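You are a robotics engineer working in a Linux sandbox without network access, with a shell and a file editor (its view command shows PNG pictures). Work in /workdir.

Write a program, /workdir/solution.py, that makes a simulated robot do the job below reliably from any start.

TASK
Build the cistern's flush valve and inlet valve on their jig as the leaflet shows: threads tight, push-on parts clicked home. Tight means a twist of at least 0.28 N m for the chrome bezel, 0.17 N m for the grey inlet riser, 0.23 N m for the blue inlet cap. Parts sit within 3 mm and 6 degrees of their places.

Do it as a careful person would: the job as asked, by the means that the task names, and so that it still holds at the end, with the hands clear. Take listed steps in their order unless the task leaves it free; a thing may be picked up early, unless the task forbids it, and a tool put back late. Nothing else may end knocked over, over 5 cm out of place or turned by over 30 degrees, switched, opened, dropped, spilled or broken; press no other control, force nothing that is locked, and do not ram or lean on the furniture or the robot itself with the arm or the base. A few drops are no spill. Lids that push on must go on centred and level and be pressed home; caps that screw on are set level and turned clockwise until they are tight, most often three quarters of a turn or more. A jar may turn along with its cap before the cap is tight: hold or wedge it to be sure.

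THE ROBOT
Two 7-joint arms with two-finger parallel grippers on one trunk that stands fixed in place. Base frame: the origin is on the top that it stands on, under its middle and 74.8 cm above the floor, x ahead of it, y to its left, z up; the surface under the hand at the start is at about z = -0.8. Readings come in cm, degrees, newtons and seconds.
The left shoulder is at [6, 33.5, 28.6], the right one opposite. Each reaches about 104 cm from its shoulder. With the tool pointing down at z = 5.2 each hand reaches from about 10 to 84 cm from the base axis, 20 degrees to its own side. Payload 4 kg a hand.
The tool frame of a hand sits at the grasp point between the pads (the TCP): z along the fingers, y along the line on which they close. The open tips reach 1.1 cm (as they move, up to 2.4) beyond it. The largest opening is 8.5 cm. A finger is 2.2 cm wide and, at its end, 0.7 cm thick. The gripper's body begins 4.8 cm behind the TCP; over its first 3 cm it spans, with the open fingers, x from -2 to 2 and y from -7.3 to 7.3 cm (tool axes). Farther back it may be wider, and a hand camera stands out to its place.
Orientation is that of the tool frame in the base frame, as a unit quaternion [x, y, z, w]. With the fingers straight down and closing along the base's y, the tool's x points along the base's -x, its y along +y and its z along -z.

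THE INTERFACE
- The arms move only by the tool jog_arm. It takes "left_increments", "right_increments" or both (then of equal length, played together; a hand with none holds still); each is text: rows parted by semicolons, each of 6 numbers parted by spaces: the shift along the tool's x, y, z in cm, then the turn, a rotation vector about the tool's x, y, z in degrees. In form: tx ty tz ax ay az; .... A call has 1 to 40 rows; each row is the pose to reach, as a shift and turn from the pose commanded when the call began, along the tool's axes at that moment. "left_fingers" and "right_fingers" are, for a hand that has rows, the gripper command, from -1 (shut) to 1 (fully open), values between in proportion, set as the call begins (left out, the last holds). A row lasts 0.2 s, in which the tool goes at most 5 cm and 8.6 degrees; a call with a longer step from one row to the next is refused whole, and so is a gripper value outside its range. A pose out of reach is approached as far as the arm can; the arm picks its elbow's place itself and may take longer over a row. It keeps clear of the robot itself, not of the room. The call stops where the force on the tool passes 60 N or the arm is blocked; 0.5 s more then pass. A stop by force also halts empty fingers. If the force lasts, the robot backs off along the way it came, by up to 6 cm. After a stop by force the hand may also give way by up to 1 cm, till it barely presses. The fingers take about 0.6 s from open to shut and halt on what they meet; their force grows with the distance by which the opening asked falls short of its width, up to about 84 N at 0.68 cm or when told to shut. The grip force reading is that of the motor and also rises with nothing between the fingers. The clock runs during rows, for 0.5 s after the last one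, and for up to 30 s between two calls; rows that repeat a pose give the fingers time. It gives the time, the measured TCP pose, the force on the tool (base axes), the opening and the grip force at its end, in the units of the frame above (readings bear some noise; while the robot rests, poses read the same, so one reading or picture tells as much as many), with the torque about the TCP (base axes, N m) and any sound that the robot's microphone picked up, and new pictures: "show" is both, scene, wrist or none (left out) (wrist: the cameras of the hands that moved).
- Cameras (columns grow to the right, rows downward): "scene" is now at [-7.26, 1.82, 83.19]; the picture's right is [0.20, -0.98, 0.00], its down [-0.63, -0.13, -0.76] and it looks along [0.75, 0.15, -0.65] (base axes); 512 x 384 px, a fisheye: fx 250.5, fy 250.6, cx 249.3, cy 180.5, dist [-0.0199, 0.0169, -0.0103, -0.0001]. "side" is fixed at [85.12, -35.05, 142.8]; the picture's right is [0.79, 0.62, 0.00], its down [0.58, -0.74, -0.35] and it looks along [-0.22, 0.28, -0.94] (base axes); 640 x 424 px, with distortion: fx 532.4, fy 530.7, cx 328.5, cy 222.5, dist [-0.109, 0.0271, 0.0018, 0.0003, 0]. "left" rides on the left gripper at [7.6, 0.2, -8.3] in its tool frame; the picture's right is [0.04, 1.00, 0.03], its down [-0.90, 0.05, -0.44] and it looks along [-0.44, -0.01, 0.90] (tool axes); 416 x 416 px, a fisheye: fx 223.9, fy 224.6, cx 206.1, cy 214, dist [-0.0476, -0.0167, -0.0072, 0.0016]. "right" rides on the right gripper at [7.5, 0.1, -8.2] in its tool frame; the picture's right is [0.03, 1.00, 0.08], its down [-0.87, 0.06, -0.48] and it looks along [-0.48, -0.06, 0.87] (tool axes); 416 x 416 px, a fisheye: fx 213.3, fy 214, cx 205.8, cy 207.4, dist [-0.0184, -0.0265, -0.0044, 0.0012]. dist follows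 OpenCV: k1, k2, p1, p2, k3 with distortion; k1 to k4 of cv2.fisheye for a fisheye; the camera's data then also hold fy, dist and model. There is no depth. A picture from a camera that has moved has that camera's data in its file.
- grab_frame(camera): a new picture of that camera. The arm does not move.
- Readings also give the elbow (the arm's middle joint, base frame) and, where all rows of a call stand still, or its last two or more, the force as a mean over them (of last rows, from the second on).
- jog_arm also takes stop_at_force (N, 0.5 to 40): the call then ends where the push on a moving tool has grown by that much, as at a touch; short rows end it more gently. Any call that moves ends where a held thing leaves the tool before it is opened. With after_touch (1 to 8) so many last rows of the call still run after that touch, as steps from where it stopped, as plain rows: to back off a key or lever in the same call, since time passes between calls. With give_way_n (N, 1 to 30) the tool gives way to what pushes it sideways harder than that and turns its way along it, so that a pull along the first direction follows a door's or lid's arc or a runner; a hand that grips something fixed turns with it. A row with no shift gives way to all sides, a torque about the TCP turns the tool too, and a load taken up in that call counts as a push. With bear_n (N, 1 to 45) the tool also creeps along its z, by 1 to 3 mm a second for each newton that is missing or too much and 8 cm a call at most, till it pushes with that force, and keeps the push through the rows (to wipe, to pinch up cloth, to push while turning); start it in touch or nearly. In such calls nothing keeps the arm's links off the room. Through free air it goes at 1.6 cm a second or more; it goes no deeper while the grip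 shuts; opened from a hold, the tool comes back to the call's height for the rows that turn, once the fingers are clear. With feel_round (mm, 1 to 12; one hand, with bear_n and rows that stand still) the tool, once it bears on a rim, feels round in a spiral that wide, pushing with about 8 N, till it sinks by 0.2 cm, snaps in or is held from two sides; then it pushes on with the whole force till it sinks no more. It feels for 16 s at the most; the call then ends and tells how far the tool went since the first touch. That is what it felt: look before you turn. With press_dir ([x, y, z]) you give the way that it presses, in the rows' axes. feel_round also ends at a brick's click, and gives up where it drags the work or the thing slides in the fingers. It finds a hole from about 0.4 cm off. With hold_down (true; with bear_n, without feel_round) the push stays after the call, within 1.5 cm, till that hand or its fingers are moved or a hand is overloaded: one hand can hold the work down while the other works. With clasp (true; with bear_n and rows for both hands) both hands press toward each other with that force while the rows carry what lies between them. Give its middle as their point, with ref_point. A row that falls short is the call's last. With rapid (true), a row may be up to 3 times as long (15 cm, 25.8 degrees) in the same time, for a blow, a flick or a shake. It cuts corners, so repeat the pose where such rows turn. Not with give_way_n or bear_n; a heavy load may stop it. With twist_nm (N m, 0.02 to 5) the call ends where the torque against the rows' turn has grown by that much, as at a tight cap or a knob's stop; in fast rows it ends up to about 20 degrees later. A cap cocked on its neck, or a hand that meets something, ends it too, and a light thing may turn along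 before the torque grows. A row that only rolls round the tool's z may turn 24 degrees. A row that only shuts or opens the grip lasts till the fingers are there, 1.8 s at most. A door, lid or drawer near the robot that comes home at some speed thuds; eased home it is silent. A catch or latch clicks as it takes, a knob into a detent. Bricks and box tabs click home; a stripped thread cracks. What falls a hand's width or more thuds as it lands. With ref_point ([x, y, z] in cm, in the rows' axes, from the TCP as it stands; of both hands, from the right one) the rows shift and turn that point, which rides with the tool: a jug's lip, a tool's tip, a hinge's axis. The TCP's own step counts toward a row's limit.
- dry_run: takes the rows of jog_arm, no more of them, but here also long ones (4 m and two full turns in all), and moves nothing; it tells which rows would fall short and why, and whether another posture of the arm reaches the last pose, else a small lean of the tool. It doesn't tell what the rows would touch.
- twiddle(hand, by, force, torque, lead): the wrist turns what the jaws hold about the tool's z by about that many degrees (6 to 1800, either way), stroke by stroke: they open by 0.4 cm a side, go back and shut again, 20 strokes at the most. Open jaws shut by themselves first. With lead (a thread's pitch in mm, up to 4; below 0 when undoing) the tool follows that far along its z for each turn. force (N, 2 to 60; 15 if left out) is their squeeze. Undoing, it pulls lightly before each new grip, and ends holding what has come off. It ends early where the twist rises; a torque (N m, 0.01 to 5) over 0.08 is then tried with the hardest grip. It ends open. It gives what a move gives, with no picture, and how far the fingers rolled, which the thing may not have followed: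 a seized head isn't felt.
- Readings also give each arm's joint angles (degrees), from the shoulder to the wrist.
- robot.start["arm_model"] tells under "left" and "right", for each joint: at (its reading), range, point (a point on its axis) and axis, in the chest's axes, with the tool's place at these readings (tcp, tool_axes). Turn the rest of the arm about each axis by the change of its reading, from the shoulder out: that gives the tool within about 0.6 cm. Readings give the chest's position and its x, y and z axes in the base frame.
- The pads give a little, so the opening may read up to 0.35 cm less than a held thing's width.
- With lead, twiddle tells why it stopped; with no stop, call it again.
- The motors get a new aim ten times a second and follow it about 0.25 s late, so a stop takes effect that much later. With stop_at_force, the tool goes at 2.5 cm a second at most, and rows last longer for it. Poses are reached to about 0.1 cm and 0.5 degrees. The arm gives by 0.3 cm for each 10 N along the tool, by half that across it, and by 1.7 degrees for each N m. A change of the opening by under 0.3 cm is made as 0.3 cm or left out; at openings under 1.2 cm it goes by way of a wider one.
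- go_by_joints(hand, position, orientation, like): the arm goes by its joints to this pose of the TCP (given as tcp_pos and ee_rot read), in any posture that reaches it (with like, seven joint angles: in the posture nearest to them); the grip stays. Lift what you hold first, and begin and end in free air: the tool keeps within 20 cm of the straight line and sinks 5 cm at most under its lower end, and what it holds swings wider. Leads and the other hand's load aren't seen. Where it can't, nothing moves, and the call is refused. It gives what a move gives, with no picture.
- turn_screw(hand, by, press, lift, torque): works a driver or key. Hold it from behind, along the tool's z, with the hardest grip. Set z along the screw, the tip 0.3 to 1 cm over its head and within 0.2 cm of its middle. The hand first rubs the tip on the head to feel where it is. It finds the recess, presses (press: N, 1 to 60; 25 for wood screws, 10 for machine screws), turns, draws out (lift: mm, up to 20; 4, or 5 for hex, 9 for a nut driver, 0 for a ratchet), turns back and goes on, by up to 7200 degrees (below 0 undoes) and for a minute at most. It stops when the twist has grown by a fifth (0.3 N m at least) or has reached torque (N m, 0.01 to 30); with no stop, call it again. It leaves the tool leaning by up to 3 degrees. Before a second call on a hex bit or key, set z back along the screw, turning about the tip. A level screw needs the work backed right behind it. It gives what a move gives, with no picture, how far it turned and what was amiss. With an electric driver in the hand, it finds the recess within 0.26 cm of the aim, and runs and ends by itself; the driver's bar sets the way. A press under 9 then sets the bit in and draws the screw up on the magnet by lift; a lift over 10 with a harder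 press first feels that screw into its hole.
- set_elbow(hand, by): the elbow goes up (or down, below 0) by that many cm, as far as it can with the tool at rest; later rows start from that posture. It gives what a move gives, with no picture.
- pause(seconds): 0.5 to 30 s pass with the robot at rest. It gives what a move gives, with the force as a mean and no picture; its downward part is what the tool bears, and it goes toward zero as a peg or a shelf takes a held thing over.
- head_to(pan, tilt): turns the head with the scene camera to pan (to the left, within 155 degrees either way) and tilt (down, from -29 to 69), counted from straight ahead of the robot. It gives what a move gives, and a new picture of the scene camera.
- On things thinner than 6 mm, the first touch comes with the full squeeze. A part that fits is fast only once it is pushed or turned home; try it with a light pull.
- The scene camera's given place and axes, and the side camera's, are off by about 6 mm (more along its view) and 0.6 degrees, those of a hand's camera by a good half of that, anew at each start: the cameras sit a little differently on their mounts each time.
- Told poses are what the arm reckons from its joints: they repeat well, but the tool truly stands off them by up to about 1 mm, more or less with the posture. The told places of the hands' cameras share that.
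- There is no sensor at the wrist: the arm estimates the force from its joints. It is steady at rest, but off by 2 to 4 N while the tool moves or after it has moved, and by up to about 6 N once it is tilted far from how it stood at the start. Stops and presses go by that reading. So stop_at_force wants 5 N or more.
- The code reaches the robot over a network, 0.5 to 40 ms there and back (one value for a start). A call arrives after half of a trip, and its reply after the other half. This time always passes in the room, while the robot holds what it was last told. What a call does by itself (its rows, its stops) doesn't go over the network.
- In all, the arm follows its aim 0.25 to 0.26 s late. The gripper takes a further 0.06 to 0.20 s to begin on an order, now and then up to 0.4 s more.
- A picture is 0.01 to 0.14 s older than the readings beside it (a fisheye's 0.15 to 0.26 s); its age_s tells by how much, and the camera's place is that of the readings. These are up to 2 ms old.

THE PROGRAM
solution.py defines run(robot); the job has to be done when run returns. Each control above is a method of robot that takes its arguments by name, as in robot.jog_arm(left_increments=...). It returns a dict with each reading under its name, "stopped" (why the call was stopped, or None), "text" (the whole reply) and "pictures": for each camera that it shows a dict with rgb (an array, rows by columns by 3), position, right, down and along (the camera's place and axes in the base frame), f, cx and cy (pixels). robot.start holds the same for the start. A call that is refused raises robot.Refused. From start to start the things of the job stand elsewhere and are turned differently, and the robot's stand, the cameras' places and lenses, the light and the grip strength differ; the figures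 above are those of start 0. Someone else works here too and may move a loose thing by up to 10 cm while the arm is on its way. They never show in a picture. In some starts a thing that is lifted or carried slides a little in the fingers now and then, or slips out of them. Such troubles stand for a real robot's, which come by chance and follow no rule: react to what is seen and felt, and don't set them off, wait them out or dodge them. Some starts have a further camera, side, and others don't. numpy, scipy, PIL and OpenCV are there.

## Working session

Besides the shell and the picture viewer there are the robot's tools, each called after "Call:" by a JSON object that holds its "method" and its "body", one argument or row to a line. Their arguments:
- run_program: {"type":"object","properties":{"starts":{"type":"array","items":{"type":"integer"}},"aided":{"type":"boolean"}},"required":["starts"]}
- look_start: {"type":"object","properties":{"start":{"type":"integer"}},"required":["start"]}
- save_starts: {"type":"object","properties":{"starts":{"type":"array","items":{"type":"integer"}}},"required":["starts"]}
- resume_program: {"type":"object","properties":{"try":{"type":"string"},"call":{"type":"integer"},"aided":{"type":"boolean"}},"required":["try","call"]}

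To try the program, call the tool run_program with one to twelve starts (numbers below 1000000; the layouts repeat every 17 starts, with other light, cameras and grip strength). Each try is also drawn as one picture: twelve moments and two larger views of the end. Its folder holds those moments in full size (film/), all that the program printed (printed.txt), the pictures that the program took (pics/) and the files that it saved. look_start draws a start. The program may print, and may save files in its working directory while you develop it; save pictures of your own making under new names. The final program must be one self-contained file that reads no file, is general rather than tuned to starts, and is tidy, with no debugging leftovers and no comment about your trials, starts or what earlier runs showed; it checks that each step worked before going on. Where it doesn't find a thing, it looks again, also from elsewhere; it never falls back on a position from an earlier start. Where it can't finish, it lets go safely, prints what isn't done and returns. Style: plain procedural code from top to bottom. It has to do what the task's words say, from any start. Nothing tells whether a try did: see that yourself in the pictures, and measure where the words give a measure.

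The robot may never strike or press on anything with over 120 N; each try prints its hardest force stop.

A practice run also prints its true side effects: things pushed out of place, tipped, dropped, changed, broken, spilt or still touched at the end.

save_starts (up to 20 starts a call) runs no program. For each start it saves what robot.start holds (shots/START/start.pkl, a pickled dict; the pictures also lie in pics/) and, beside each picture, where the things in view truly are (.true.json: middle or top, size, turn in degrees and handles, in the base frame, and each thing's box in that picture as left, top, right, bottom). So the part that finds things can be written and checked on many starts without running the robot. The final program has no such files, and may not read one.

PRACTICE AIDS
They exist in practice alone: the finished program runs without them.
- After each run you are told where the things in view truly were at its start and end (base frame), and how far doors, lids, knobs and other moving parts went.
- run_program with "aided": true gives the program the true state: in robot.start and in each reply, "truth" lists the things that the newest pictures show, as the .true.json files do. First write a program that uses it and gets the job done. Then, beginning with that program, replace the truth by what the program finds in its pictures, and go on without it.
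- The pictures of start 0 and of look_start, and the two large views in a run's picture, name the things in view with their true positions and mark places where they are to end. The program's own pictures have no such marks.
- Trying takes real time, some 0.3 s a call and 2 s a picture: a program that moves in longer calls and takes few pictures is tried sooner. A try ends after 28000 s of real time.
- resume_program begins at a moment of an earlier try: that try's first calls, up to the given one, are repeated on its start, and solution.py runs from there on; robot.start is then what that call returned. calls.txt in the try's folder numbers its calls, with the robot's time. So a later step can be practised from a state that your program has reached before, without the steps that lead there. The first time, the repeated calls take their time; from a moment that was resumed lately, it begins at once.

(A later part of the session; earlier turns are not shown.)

Call:
{"method": "run_program", "body": {
  "starts": [1039,1040,1041,1042,1043,1044,1045,1046,1047,1048,1049,1050]
}}

```text
start 1039: the program ran to its end; ended at 1717 s after 1206 calls; force stops 0; side effects: none; picture: runs/055_start1039/film.png
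truly, at the start (base frame, cm): black base gasket middle [56.8, 12.3, -0.2]; red flush seal middle [72.2, 18.2, -0.2]; white overflow tube middle [40.6, -8.2, 4.6], turned -113.0 degrees; blue float middle [76.2, -16.0, 1.2], turned 132.0 degrees; green centre button middle [45.6, 0.4, 2.7], turned -165.0 degrees; black float cup middle [57.4, -11.6, 1.4], turned -170.0 degrees; yellow inlet filter middle [35.8, 3.3, 1.0], turned -97.0 degrees; orange diaphragm middle [30.3, -3.1, -0.1], turned 90.0 degrees; grey valve seat middle [45.8, 13.9, 1.6], turned 9.0 degrees; white valve tower middle [73.0, 27.0, 2.3], turned 148.0 degrees; chrome bezel middle [85.0, -3.2, 0.5], turned -59.0 degrees; teal ring button middle [34.4, 22.4, 0.2], turned -13.0 degrees; grey inlet riser middle [27.4, -13.5, 7.9], turned -176.0 degrees; blue inlet cap middle [18.1, 20.4, 1.0], turned -69.0 degrees; leaflet middle [42.8, -30.9, 12.7], turned -176.0 degrees
truly, at the end (base frame, cm): black base gasket middle [53.1, -1.3, 3.2]; red flush seal middle [53.1, -1.3, 4.9]; white overflow tube middle [53.1, -1.3, 8.9], turned -58.0 degrees; blue float middle [53.2, -1.2, 7.5], turned -109.0 degrees; green centre button middle [53.2, -1.2, 16.4], turned -147.0 degrees; black float cup middle [43.8, -2.0, 9.7], turned -94.0 degrees; yellow inlet filter middle [43.8, -1.9, 14.4], turned -76.0 degrees; orange diaphragm middle [43.7, -1.9, 15.8], turned 120.0 degrees; grey valve seat middle [53.1, -1.3, 2.9], turned -12.0 degrees; white valve tower middle [53.2, -1.3, 10.2], turned -43.0 degrees; chrome bezel middle [53.2, -1.3, 15.9], turned -175.0 degrees; teal ring button middle [53.2, -1.3, 17.2], turned -28.0 degrees; grey inlet riser middle [43.7, -1.9, 8.0], turned -172.0 degrees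; blue inlet cap middle [43.7, -1.9, 15.1], turned 1.0 degrees
The gasket is in place.
The seat is in place.
The seal is in place.
The tube is in place.
The float is in place.
The tower is in place.
The bezel is tight: it has borne 0.78 N m.
The bezel is in place.
The ring is in place.
The button is in place.
The riser is tight: it has borne 0.52 N m.
The riser is in place.
The cup is in place.
The filter is in place.
The diaphragm is in place.
The cap is tight: it has borne 0.56 N m.
The cap is in place.

start 1040: the program ran to its end; ended at 1640 s after 1186 calls; force stops 0; side effects: none; picture: runs/055_start1040/film.png
truly, at the start (base frame, cm): black base gasket middle [17.8, -11.6, 0.1]; red flush seal middle [45.9, -4.0, 0.1]; white overflow tube middle [25.3, -14.4, 4.8], turned -117.0 degrees; blue float middle [58.7, 18.3, 1.5], turned 134.0 degrees; green centre button middle [30.0, -9.8, 2.9], turned 168.0 degrees; black float cup middle [23.6, 31.7, 1.7], turned -77.0 degrees; yellow inlet filter middle [53.5, -32.0, 1.3], turned -53.0 degrees; orange diaphragm middle [23.0, -16.4, 0.1], turned 75.0 degrees; grey valve seat middle [20.0, -1.5, 1.9], turned -162.0 degrees; white valve tower middle [43.0, 37.1, 2.6], turned -46.0 degrees; chrome bezel middle [25.2, 4.9, 0.8], turned -18.0 degrees; teal ring button middle [13.2, 8.8, 0.4], turned 30.0 degrees; grey inlet riser middle [44.3, -29.3, 8.2], turned -90.0 degrees; blue inlet cap middle [47.1, -45.8, 1.3], turned 73.0 degrees; leaflet middle [59.7, -7.6, 12.2], turned -95.0 degrees
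truly, at the end (base frame, cm): black base gasket middle [33.7, -2.7, 3.4]; red flush seal middle [33.7, -2.7, 5.1]; white overflow tube middle [33.7, -2.8, 9.1], turned -57.0 degrees; blue float middle [33.7, -2.8, 7.7], turned 15.0 degrees; green centre button middle [33.8, -2.8, 16.7], turned 86.0 degrees; black float cup middle [33.8, -12.2, 10.0], turned -101.0 degrees; yellow inlet filter middle [33.8, -12.2, 14.6], turned -94.0 degrees; orange diaphragm middle [33.8, -12.1, 16.1], turned 97.0 degrees; grey valve seat middle [33.7, -2.8, 3.2], turned -127.0 degrees; white valve tower middle [33.7, -2.8, 10.5], turned -19.0 degrees; chrome bezel middle [33.7, -2.8, 16.2], turned -177.0 degrees; teal ring button middle [33.7, -2.8, 17.4], turned -4.0 degrees; grey inlet riser middle [33.8, -12.2, 8.2], turned 90.0 degrees; blue inlet cap middle [33.8, -12.2, 15.3], turned -1.0 degrees
The gasket is in place.
The seat is in place.
The seal is in place.
The tube is in place.
The float is in place.
The tower is in place.
The bezel is tight: it has borne 0.80 N m.
The bezel is in place.
The ring is in place.
The button is in place.
The riser is tight: it has borne 0.44 N m.
The riser is in place.
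The cup is in place.
The filter is in place.
The diaphragm is in place.
The cap is tight: it has borne 0.70 N m.
The cap is in place.

start 1041: the program ran to its end; ended at 1624 s after 1149 calls; force stops 0; side effects: none; picture: runs/055_start1041/film.png
truly, at the start (base frame, cm): black base gasket middle [41.1, -25.6, 0.1]; red flush seal middle [55.8, -18.9, 0.1]; white overflow tube middle [47.7, -24.5, 4.8], turned 7.0 degrees; blue float middle [66.6, 3.0, 1.5], turned -180.0 degrees; green centre button middle [58.4, -8.3, 2.2], turned -15.0 degrees; black float cup middle [23.8, -1.4, 1.7], turned -108.0 degrees; yellow inlet filter middle [30.4, -7.2, 1.3], turned -89.0 degrees; orange diaphragm middle [20.0, -28.6, 0.1], turned 151.0 degrees; grey valve seat middle [69.1, -11.4, 1.9], turned 135.0 degrees; white valve tower middle [48.0, -1.0, 2.6], turned 73.0 degrees; chrome bezel middle [88.3, -21.1, 0.8], turned 37.0 degrees; teal ring button middle [33.8, 3.2, 0.4], turned -177.0 degrees; grey inlet riser middle [19.0, -16.7, 8.2], turned 167.0 degrees; blue inlet cap middle [16.1, -5.4, 1.3], turned 72.0 degrees; leaflet middle [45.0, -41.4, 12.6], turned 168.0 degrees
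truly, at the end (base frame, cm): black base gasket middle [47.1, -12.2, 3.5]; red flush seal middle [47.2, -12.3, 5.2]; white overflow tube middle [47.1, -12.3, 9.1], turned 27.0 degrees; blue float middle [47.1, -12.2, 7.7], turned -179.0 degrees; green centre button middle [47.2, -12.2, 16.7], turned -47.0 degrees; black float cup middle [38.0, -10.2, 10.0], turned -69.0 degrees; yellow inlet filter middle [38.0, -10.2, 14.6], turned -154.0 degrees; orange diaphragm middle [38.1, -10.2, 16.1], turned 115.0 degrees; grey valve seat middle [47.2, -12.3, 3.2], turned -171.0 degrees; white valve tower middle [47.2, -12.3, 10.5], turned 65.0 degrees; chrome bezel middle [47.2, -12.3, 16.2], turned -45.0 degrees; teal ring button middle [47.2, -12.3, 17.5], turned 164.0 degrees; grey inlet riser middle [38.0, -10.2, 8.2], turned 75.0 degrees; blue inlet cap middle [38.0, -10.2, 15.4], turned -137.0 degrees
The gasket is in place.
The seat is in place.
The seal is in place.
The tube is in place.
The float is in place.
At the tower: the tower is not where it was.
At the tower: the tower lies otherwise than it seemed.
The tower is in place.
The bezel is tight: it has borne 0.77 N m.
The bezel is in place.
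The ring is in place.
The button is in place.
The riser is tight: it has borne 0.67 N m.
The riser is in place.
The cup is in place.
The filter is in place.
The diaphragm is in place.
The cap is tight: it has borne 0.76 N m.
The cap is in place.

start 1042: the program ran to its end; ended at 1639 s after 1181 calls; force stops 0; side effects: none; picture: runs/055_start1042/film.png
truly, at the start (base frame, cm): black base gasket middle [66.5, 0.9, -0.1]; red flush seal middle [54.0, -24.7, -0.1]; white overflow tube middle [71.5, -18.0, 4.6], turned -35.0 degrees; blue float middle [84.0, -4.0, 1.2], turned -142.0 degrees; green centre button middle [34.0, -19.8, 1.9], turned 64.0 degrees; black float cup middle [18.6, -0.5, 1.4], turned 173.0 degrees; yellow inlet filter middle [19.8, 5.4, 1.1], turned 122.0 degrees; orange diaphragm middle [4.5, -9.6, -0.1], turned 178.0 degrees; grey valve seat middle [81.6, -14.4, 1.6], turned -111.0 degrees; white valve tower middle [55.1, 4.8, 2.3], turned 108.0 degrees; chrome bezel middle [62.1, -16.5, 0.6], turned -64.0 degrees; teal ring button middle [44.6, 2.2, 0.2], turned 173.0 degrees; grey inlet riser middle [21.5, -19.1, 7.9], turned 169.0 degrees; blue inlet cap middle [34.2, -0.6, 1.1], turned 37.0 degrees; leaflet middle [43.1, -39.6, 13.8], turned 174.0 degrees
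truly, at the end (base frame, cm): black base gasket middle [49.4, -13.5, 3.2]; red flush seal middle [49.3, -13.7, 4.9]; white overflow tube middle [49.4, -13.7, 8.8], turned -30.0 degrees; blue float middle [49.4, -13.6, 7.4], turned -57.0 degrees; green centre button middle [49.4, -13.7, 16.2], turned 110.0 degrees; black float cup middle [40.2, -12.0, 9.7], turned -132.0 degrees; yellow inlet filter middle [40.3, -11.9, 14.2], turned 67.0 degrees; orange diaphragm middle [40.3, -11.9, 15.7], turned 117.0 degrees; grey valve seat middle [49.4, -13.7, 2.9], turned -162.0 degrees; white valve tower middle [49.3, -13.7, 10.2], turned 128.0 degrees; chrome bezel middle [49.3, -13.7, 15.7], turned 125.0 degrees; teal ring button middle [49.3, -13.7, 17.0], turned 148.0 degrees; grey inlet riser middle [40.3, -11.9, 7.9], turned 139.0 degrees; blue inlet cap middle [40.3, -12.0, 14.9], turned 127.0 degrees
The gasket is in place.
The seat is in place.
The seal is in place.
The tube is in place.
The float is in place.
The tower is in place.
The bezel is tight: it has borne 0.68 N m.
The bezel is in place.
The ring is in place.
The button is in place.
The riser is tight: it has borne 0.40 N m.
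The riser is in place.
The cup is in place.
The filter is in place.
The diaphragm is in place.
The cap is tight: it has borne 0.50 N m.
The cap is in place.

start 1043: the program ran to its end; ended at 1621 s after 1169 calls; force stops 0; side effects: none; picture: runs/055_start1043/film.png
truly, at the start (base frame, cm): black base gasket middle [30.5, -24.6, 0.1]; red flush seal middle [48.7, -15.7, 0.1]; white overflow tube middle [39.6, 29.1, 4.9], turned 25.0 degrees; blue float middle [31.8, 36.6, 1.5], turned 28.0 degrees; green centre button middle [33.3, 21.0, 0.7], turned -79.0 degrees; black float cup middle [34.5, 3.6, 1.7], turned 63.0 degrees; yellow inlet filter middle [57.6, -39.3, 1.3], turned 114.0 degrees; orange diaphragm middle [16.3, 13.9, 0.1], turned 20.0 degrees; grey valve seat middle [25.3, -15.8, 1.9], turned -73.0 degrees; white valve tower middle [12.3, -7.7, 2.6], turned 125.0 degrees; chrome bezel middle [61.2, -29.2, 0.8], turned -149.0 degrees; teal ring button middle [20.7, 23.8, 0.4], turned 45.0 degrees; grey inlet riser middle [52.6, -28.8, 8.3], turned -75.0 degrees; blue inlet cap middle [44.4, -33.6, 1.3], turned -70.0 degrees; leaflet middle [62.6, -1.8, 12.5], turned -67.0 degrees
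truly, at the end (base frame, cm): black base gasket middle [35.6, -5.8, 3.5]; red flush seal middle [35.7, -5.9, 5.2]; white overflow tube middle [35.7, -5.8, 9.2], turned -11.0 degrees; blue float middle [35.7, -5.8, 7.8], turned -41.0 degrees; green centre button middle [35.6, -5.9, 16.8], turned 151.0 degrees; black float cup middle [38.1, -15.0, 10.1], turned -31.0 degrees; yellow inlet filter middle [38.1, -15.1, 14.7], turned -101.0 degrees; orange diaphragm middle [38.1, -15.1, 16.2], turned -7.0 degrees; grey valve seat middle [35.6, -5.9, 3.2], turned -49.0 degrees; white valve tower middle [35.6, -5.9, 10.6], turned -70.0 degrees; chrome bezel middle [35.6, -5.9, 16.3], turned 132.0 degrees; teal ring button middle [35.6, -5.9, 17.6], turned 10.0 degrees; grey inlet riser middle [38.1, -15.1, 8.3], turned 135.0 degrees; blue inlet cap middle [38.1, -15.1, 15.5], turned -140.0 degrees
The gasket is in place.
The seat is in place.
The seal is in place.
The tube is in place.
The float is in place.
The tower is in place.
The bezel is tight: it has borne 0.85 N m.
The bezel is in place.
The ring is in place.
The button is in place.
The riser is tight: it has borne 0.48 N m.
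The riser is in place.
The cup is in place.
The filter is in place.
The diaphragm is in place.
The cap is tight: it has borne 0.64 N m.
The cap is in place.

start 1044: the program ran to its end; ended at 1275 s after 715 calls; force stops 0; side effects: cw tower on the floor; picture: runs/055_start1044/film.png
truly, at the start (base frame, cm): black base gasket middle [37.8, -21.1, 0.1]; red flush seal middle [58.4, 14.9, 0.1]; white overflow tube middle [23.6, -7.3, 4.7], turned -5.0 degrees; blue float middle [28.3, 28.3, 1.4], turned -5.0 degrees; green centre button middle [61.5, -0.3, 2.1], turned 109.0 degrees; black float cup middle [59.5, -10.0, 1.6], turned 84.0 degrees; yellow inlet filter middle [78.7, 25.9, 1.3], turned 1.0 degrees; orange diaphragm middle [82.4, -3.7, 0.1], turned 27.0 degrees; grey valve seat middle [42.6, 5.8, 1.8], turned 150.0 degrees; white valve tower middle [26.9, 6.5, 2.5], turned 167.0 degrees; chrome bezel middle [9.3, -11.0, 0.8], turned 171.0 degrees; teal ring button middle [72.5, -2.1, 0.4], turned -124.0 degrees; grey inlet riser middle [76.5, 19.9, 7.9], turned 5.0 degrees; blue inlet cap middle [88.2, 34.1, 1.3], turned -154.0 degrees; leaflet middle [53.7, 35.6, 12.5], turned 5.0 degrees
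truly, at the end (base frame, cm): black base gasket middle [51.1, 7.3, 3.3]; red flush seal middle [51.0, 7.3, 5.0]; white overflow tube middle [50.9, 7.3, 8.8], turned 34.0 degrees; blue float middle [50.9, 7.4, 7.4], turned 35.0 degrees; green centre button middle [61.5, -0.3, 2.1], turned 109.0 degrees; black float cup middle [59.5, -10.0, 1.6], turned 84.0 degrees; yellow inlet filter middle [78.7, 25.9, 1.3], turned 1.0 degrees; orange diaphragm middle [82.4, -3.7, 0.1], turned 27.0 degrees; grey valve seat middle [51.0, 7.3, 3.1], turned -170.0 degrees; white valve tower middle [44.2, -76.5, -71.5], turned -154.0 degrees; chrome bezel middle [9.3, -11.0, 0.8], turned 171.0 degrees; teal ring button middle [72.5, -2.1, 0.4], turned -124.0 degrees; grey inlet riser middle [76.5, 19.9, 7.9], turned 5.0 degrees; blue inlet cap middle [88.2, 34.1, 1.3], turned -154.0 degrees
The gasket is in place.
The seat is in place.
The seal is in place.
The tube is in place.
The float is in place.
At the tower: the tower slipped out of the fingers.
At the tower: the tower is not to be seen.
At the tower: the tower is not to be seen.
At the tower: the tower is not to be seen.
At the tower: the tower is not to be seen.
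At the tower: the tower is not to be seen.
At the tower: the tower is not to be seen.
At the tower: the tower is not to be seen.
Stopped: no way was found to deal with the tower. Not done: tower, bezel, ring, button, riser, cup, filter, diaphragm, cap.

start 1045: the program ran to its end; ended at 2001 s after 1340 calls; force stops 0; side effects: none; picture: runs/055_start1045/film.png
truly, at the start (base frame, cm): black base gasket middle [55.9, -11.6, -0.1]; red flush seal middle [43.3, -14.5, -0.1]; white overflow tube middle [14.5, -10.5, 4.5], turned 115.0 degrees; blue float middle [27.8, 16.9, 1.2], turned -158.0 degrees; green centre button middle [59.0, 9.8, 1.9], turned -89.0 degrees; black float cup middle [65.3, 14.0, 1.4], turned -139.0 degrees; yellow inlet filter middle [78.2, -3.3, 1.1], turned -149.0 degrees; orange diaphragm middle [81.2, -7.9, -0.1], turned -127.0 degrees; grey valve seat middle [62.9, -8.6, 1.6], turned -167.0 degrees; white valve tower middle [21.4, -14.1, 2.3], turned 163.0 degrees; chrome bezel middle [11.8, -3.0, 0.5], turned 50.0 degrees; teal ring button middle [73.0, -4.8, 0.2], turned -135.0 degrees; grey inlet riser middle [80.2, 11.4, 7.7], turned -1.0 degrees; blue inlet cap middle [70.4, 6.1, 1.1], turned 7.0 degrees; leaflet middle [57.5, 29.7, 13.7], turned 0.0 degrees
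truly, at the end (base frame, cm): black base gasket middle [53.7, 1.1, 3.1]; red flush seal middle [53.8, 1.3, 4.9]; white overflow tube middle [53.5, 1.5, 8.7], turned 95.0 degrees; blue float middle [53.6, 1.4, 7.3], turned 49.0 degrees; green centre button middle [53.7, 1.1, 16.1], turned -115.0 degrees; black float cup middle [62.7, 1.0, 9.4], turned -40.0 degrees; yellow inlet filter middle [62.7, 1.0, 13.9], turned -21.0 degrees; orange diaphragm middle [62.8, 1.0, 15.3], turned 170.0 degrees; grey valve seat middle [53.7, 1.1, 2.9], turned 157.0 degrees; white valve tower middle [53.7, 1.1, 9.9], turned 132.0 degrees; chrome bezel middle [53.7, 1.1, 15.4], turned -36.0 degrees; teal ring button middle [53.7, 1.1, 16.6], turned -78.0 degrees; grey inlet riser middle [62.7, 1.0, 7.7], turned -110.0 degrees; blue inlet cap middle [62.7, 1.0, 14.6], turned -177.0 degrees
The gasket is in place.
The seat is in place.
The seal is in place.
The tube is in place.
At the float: the float is not where it was.
At the float: it does not sit as it should.
At the float: the float is not to be seen.
The float is in place.
The tower is in place.
The bezel is tight: it has borne 1.16 N m.
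The bezel is in place.
The ring is in place.
The button is in place.
The riser is tight: it has borne 0.55 N m.
The riser is in place.
The cup is in place.
The filter is in place.
The diaphragm is in place.
The cap is tight: it has borne 0.62 N m.
The cap is in place.

start 1046: the program ran to its end; ended at 1528 s after 1115 calls; force stops 0; side effects: none; picture: runs/055_start1046/film.png
truly, at the start (base frame, cm): black base gasket middle [42.8, -1.5, -0.1]; red flush seal middle [41.7, 5.8, -0.1]; white overflow tube middle [37.3, -12.0, 5.2], turned -125.0 degrees; blue float middle [53.3, 28.8, 1.2], turned -18.0 degrees; green centre button middle [50.1, -7.8, 1.9], turned -56.0 degrees; black float cup middle [18.7, -5.2, 1.4], turned 19.0 degrees; yellow inlet filter middle [26.8, -30.3, 1.1], turned -153.0 degrees; orange diaphragm middle [21.2, -22.3, -0.1], turned -15.0 degrees; grey valve seat middle [23.4, 5.0, 1.6], turned 13.0 degrees; white valve tower middle [22.2, 30.7, 2.3], turned -128.0 degrees; chrome bezel middle [39.4, 16.2, 0.5], turned 146.0 degrees; teal ring button middle [32.2, -22.4, 0.2], turned -166.0 degrees; grey inlet riser middle [42.9, -27.8, 7.7], turned -94.0 degrees; blue inlet cap middle [25.9, -11.0, 1.1], turned -148.0 degrees; leaflet middle [63.5, -10.8, 12.2], turned -92.0 degrees
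truly, at the end (base frame, cm): black base gasket middle [34.3, -0.6, 3.1]; red flush seal middle [34.4, -0.6, 4.7]; white overflow tube middle [34.4, -0.8, 8.6], turned -147.0 degrees; blue float middle [34.5, -0.7, 7.2], turned -68.0 degrees; green centre button middle [34.5, -0.6, 15.8], turned -53.0 degrees; black float cup middle [33.8, -9.7, 9.4], turned 28.0 degrees; yellow inlet filter middle [33.8, -9.7, 13.8], turned -143.0 degrees; orange diaphragm middle [33.8, -9.7, 15.3], turned -7.0 degrees; grey valve seat middle [34.4, -0.6, 2.8], turned 3.0 degrees; white valve tower middle [34.4, -0.6, 9.9], turned 90.0 degrees; chrome bezel middle [34.4, -0.6, 15.4], turned -38.0 degrees; teal ring button middle [34.4, -0.6, 16.6], turned -151.0 degrees; grey inlet riser middle [33.7, -9.7, 7.7], turned -120.0 degrees; blue inlet cap middle [33.7, -9.7, 14.6], turned -107.0 degrees
The gasket is in place.
The seat is in place.
The seal is in place.
The tube is in place.
The float is in place.
The tower is in place.
The bezel is tight: it has borne 1.02 N m.
The bezel is in place.
The ring is in place.
The button is in place.
The riser is tight: it has borne 0.61 N m.
The riser is in place.
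The cup is in place.
The filter is in place.
The diaphragm is in place.
The cap is tight: it has borne 0.52 N m.
The cap is in place.

start 1047: the simulator could not run this start; take another

start 1048: the program ran to its end; ended at 2127 s after 1484 calls; force stops 0; side effects: none; picture: runs/055_start1048/film.png
truly, at the start (base frame, cm): black base gasket middle [23.3, -0.5, 0.3]; red flush seal middle [22.0, 10.8, 0.3]; white overflow tube middle [26.2, 13.7, 5.1], turned 81.0 degrees; blue float middle [45.2, -3.6, 1.7], turned -7.0 degrees; green centre button middle [42.6, -16.7, 2.4], turned 177.0 degrees; black float cup middle [21.9, -9.5, 1.9], turned 153.0 degrees; yellow inlet filter middle [36.7, -9.0, 2.3], turned 103.0 degrees; orange diaphragm middle [36.5, -49.0, 0.3], turned 114.0 degrees; grey valve seat middle [14.8, -19.9, 2.1], turned -72.0 degrees; white valve tower middle [22.8, 28.3, 2.8], turned 42.0 degrees; chrome bezel middle [37.4, 25.5, 1.0], turned -140.0 degrees; teal ring button middle [24.3, -24.7, 0.6], turned -50.0 degrees; grey inlet riser middle [40.8, -33.0, 8.5], turned -96.0 degrees; blue inlet cap middle [29.2, -28.6, 1.5], turned 132.0 degrees; leaflet middle [60.0, -11.5, 12.3], turned -89.0 degrees
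truly, at the end (base frame, cm): black base gasket middle [33.1, -5.5, 3.7]; red flush seal middle [33.3, -5.4, 5.4]; white overflow tube middle [33.2, -5.5, 9.4], turned 42.0 degrees; blue float middle [33.2, -5.4, 8.0], turned -26.0 degrees; green centre button middle [33.2, -5.5, 17.0], turned 169.0 degrees; black float cup middle [32.1, -14.9, 10.3], turned -127.0 degrees; yellow inlet filter middle [32.1, -15.0, 14.9], turned 126.0 degrees; orange diaphragm middle [32.1, -15.0, 16.4], turned -132.0 degrees; grey valve seat middle [33.2, -5.5, 3.4], turned -66.0 degrees; white valve tower middle [33.2, -5.5, 10.8], turned -120.0 degrees; chrome bezel middle [33.2, -5.5, 16.5], turned -97.0 degrees; teal ring button middle [33.2, -5.5, 17.8], turned -60.0 degrees; grey inlet riser middle [32.2, -15.0, 8.5], turned 45.0 degrees; blue inlet cap middle [32.2, -15.0, 15.7], turned 159.0 degrees
At the filter: the filter slipped out of the fingers.
The gasket is in place.
The seat is in place.
The seal is in place.
The tube is in place.
The float is in place.
The tower is in place.
The bezel is tight: it has borne 0.69 N m.
The bezel is in place.
The ring is in place.
The button is in place.
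At the riser: the riser slipped out of the fingers.
At the riser: it does not go in.
The riser is tight: it has borne 0.43 N m.
The riser is in place.
The cup is in place.
The filter is in place.
The diaphragm is in place.
The cap is tight: it has borne 0.60 N m.
The cap is in place.

start 1049: the program ran to its end; ended at 1453 s after 1176 calls; force stops 0; side effects: none; picture: runs/055_start1049/film.png
truly, at the start (base frame, cm): black base gasket middle [71.4, 30.7, -0.2]; red flush seal middle [98.7, 22.9, -0.2]; white overflow tube middle [52.6, 13.3, 4.3], turned -113.0 degrees; blue float middle [39.0, 9.7, 1.1], turned -65.0 degrees; green centre button middle [68.3, 4.4, 1.8], turned 21.0 degrees; black float cup middle [24.7, 4.1, 1.3], turned 148.0 degrees; yellow inlet filter middle [25.3, -3.4, 1.0], turned -122.0 degrees; orange diaphragm middle [19.5, 23.0, -0.2], turned -111.0 degrees; grey valve seat middle [59.4, 23.3, 1.5], turned -134.0 degrees; white valve tower middle [81.3, 16.2, 2.1], turned -134.0 degrees; chrome bezel middle [53.9, -4.0, 0.4], turned -52.0 degrees; teal ring button middle [84.2, 30.7, 0.1], turned -66.0 degrees; grey inlet riser middle [28.4, -10.4, 7.5], turned -167.0 degrees; blue inlet cap middle [51.3, 25.6, 1.0], turned 60.0 degrees; leaflet middle [60.4, -21.7, 12.4], turned -166.0 degrees
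truly, at the end (base frame, cm): black base gasket middle [51.9, 5.7, 3.0]; red flush seal middle [52.0, 5.6, 4.6]; white overflow tube middle [51.9, 5.7, 8.3], turned -53.0 degrees; green centre button middle [68.3, 4.4, 1.8], turned 21.0 degrees; black float cup middle [24.7, 4.1, 1.3], turned 148.0 degrees; yellow inlet filter middle [25.3, -3.4, 1.0], turned -122.0 degrees; orange diaphragm middle [19.5, 23.0, -0.2], turned -111.0 degrees; grey valve seat middle [51.9, 5.6, 2.7], turned 176.0 degrees; white valve tower middle [51.9, 5.7, 9.7], turned 86.0 degrees; chrome bezel middle [51.9, 5.7, 15.0], turned 2.0 degrees; teal ring button middle [51.9, 5.7, 16.2], turned 135.0 degrees; grey inlet riser middle [28.4, -10.4, 7.5], turned -167.0 degrees; blue inlet cap middle [51.3, 25.6, 1.0], turned 60.0 degrees
The gasket is in place.
The seat is in place.
At the seal: the seal lies otherwise than it seemed.
The seal is in place.
The tube is in place.
The float is in place.
The tower is in place.
The bezel is tight: it has borne 1.00 N m.
The bezel is in place.
At the ring: the ring slipped out of the fingers.
At the ring: a catch has not clicked home yet.
At the ring: a catch has not clicked home yet.
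At the ring: a catch has not clicked home yet.
At the ring: a catch has not clicked home yet.
At the ring: a catch has not clicked home yet.
At the ring: a catch has not clicked home yet.
At the ring: a catch has not clicked home yet.
Stopped: no way was found to deal with the ring. Not done: ring, button, riser, cup, filter, diaphragm, cap.

start 1050: the program ran to its end; ended at 1928 s after 1296 calls; force stops 0; side effects: none; picture: runs/055_start1050/film.png
truly, at the start (base frame, cm): black base gasket middle [57.3, 7.9, 0.0]; red flush seal middle [48.1, 0.0, 0.0]; white overflow tube middle [55.0, -21.7, 4.6], turned -41.0 degrees; blue float middle [2.2, -10.8, 1.3], turned 167.0 degrees; green centre button middle [65.9, 9.9, 2.0], turned 75.0 degrees; black float cup middle [68.6, -35.4, 1.5], turned 172.0 degrees; yellow inlet filter middle [15.6, -9.6, 0.5], turned 177.0 degrees; orange diaphragm middle [28.3, -1.8, 0.1], turned 136.0 degrees; grey valve seat middle [33.7, -22.8, 1.7], turned -102.0 degrees; white valve tower middle [44.3, -21.2, 2.4], turned 161.0 degrees; chrome bezel middle [82.6, -23.4, 0.7], turned -37.0 degrees; teal ring button middle [16.0, -4.7, 0.3], turned -73.0 degrees; grey inlet riser middle [18.8, -18.2, 7.8], turned 170.0 degrees; blue inlet cap middle [21.4, -13.7, 1.2], turned 122.0 degrees; leaflet middle [41.3, -40.9, 13.0], turned 168.0 degrees
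truly, at the end (base frame, cm): black base gasket middle [46.6, -12.4, 3.2]; red flush seal middle [46.6, -12.5, 4.9]; white overflow tube middle [46.7, -12.4, 8.6], turned -18.0 degrees; blue float middle [46.7, -12.4, 7.3], turned 83.0 degrees; green centre button middle [46.6, -12.4, 15.8], turned 67.0 degrees; black float cup middle [37.7, -10.8, 9.5], turned -91.0 degrees; yellow inlet filter middle [37.8, -10.9, 13.9], turned -155.0 degrees; grey valve seat middle [46.6, -12.4, 3.0], turned -27.0 degrees; white valve tower middle [46.6, -12.4, 10.0], turned -45.0 degrees; chrome bezel middle [46.6, -12.4, 15.4], turned -169.0 degrees; teal ring button middle [46.6, -12.4, 16.6], turned -48.0 degrees; grey inlet riser middle [37.8, -10.8, 7.8], turned -7.0 degrees; blue inlet cap middle [37.8, -10.8, 14.6], turned 85.0 degrees
The gasket is in place.
The seat is in place.
The seal is in place.
The tube is in place.
The float is in place.
At the tower: the tower lies otherwise than it seemed.
The tower is in place.
The bezel is tight: it has borne 0.63 N m.
The bezel is in place.
The ring is in place.
The button is in place.
The riser is tight: it has borne 0.63 N m.
The riser is in place.
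The cup is in place.
The filter is in place.
The diaphragm is in place.
The cap is tight: it has borne 0.60 N m.
The cap is in place.
```

```bash
cd /workdir; ls; ls runs | tail -15; ls runs/055_start1049 | head; cat runs/055_start1049/printed.txt; wc -l runs/055_start1049/calls.txt; wc -l dev/*.py solution.py
```

```text
__pycache__
dev
pics
runs
shots
solution.py
start0
053_start1036
053_start1037
053_start1038
054_start1036
055_start1039
055_start1040
055_start1041
055_start1042
055_start1043
055_start1044
055_start1045
055_start1046
055_start1048
055_start1049
055_start1050
calls.txt
film
film.png
pics
printed.txt
solution.py
The gasket is in place.
The seat is in place.
At the seal: the seal lies otherwise than it seemed.
The seal is in place.
The tube is in place.
The float is in place.
The tower is in place.
The bezel is tight: it has borne 1.00 N m.
The bezel is in place.
At the ring: the ring slipped out of the fingers.
At the ring: a catch has not clicked home yet.
At the ring: a catch has not clicked home yet.
At the ring: a catch has not clicked home yet.
At the ring: a catch has not clicked home yet.
At the ring: a catch has not clicked home yet.
At the ring: a catch has not clicked home yet.
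At the ring: a catch has not clicked home yet.
Stopped: no way was found to deal with the ring. Not done: ring, button, riser, cup, filter, diaphragm, cap.
1176 runs/055_start1049/calls.txt
    38 dev/base0.py
    61 dev/base1.py
    61 dev/cal_t.py
    58 dev/dbg.py
    13 dev/di.py
    18 dev/e1.py
     9 dev/e10.py
    10 dev/e11.py
     8 dev/e12.py
    14 dev/e13.py
    26 dev/e2.py
    61 dev/e3.py
    18 dev/e4.py
    95 dev/e5.py
     6 dev/e6.py
    64 dev/e7.py
    21 dev/e8.py
    26 dev/e9.py
     7 dev/ed.py
    10 dev/hv.py
     8 dev/mkres.py
    12 dev/names.py
    78 dev/off.py
    81 dev/p0_head.py
    48 dev/p0b_shapes.py
    66 dev/p1_arm.py
   298 dev/p2_motion.py
   244 dev/p3_see.py
   244 dev/p4_room.py
   254 dev/p5_parts.py
   229 dev/p6_plan.py
   180 dev/p7_handle.py
   293 dev/p8_mount.py
   166 dev/p9_run.py
    12 dev/pr.py
     6 dev/r1.py
     3 dev/r2.py
     5 dev/r3.py
     6 dev/r4.py
     6 dev/r5.py
    14 dev/r6.py
    30 dev/r7.py
    19 dev/r8.py
    13 dev/r9.py
     7 dev/show.py
    16 dev/sm.py
    19 dev/st.py
     5 dev/sv.py
    16 dev/t_ah.py
    12 dev/t_b.py
    13 dev/t_cal.py
     8 dev/t_cal2.py
    18 dev/t_cal3.py
    18 dev/t_col.py
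    11 dev/t_d.py
    10 dev/t_d2.py
    11 dev/t_f.py
    17 dev/t_g.py
    14 dev/t_h.py
    14 dev/t_h2.py
    35 dev/t_la.py
    15 dev/t_m.py
     9 dev/t_map.py
    14 dev/t_mc.py
     7 dev/t_open.py
    14 dev/t_plan.py
     8 dev/t_r2.py
    14 dev/t_rel.py
    16 dev/t_route.py
    11 dev/t_search.py
    10 dev/t_show.py
     7 dev/t_so.py
     8 dev/t_sv.py
     8 dev/t_why.py
     7 dev/tt.py
     8 dev/tw.py
    38 dev/vt.py
    10 dev/zt.py
    12 dev/zv.py
  2103 solution.py
  5502 total
```

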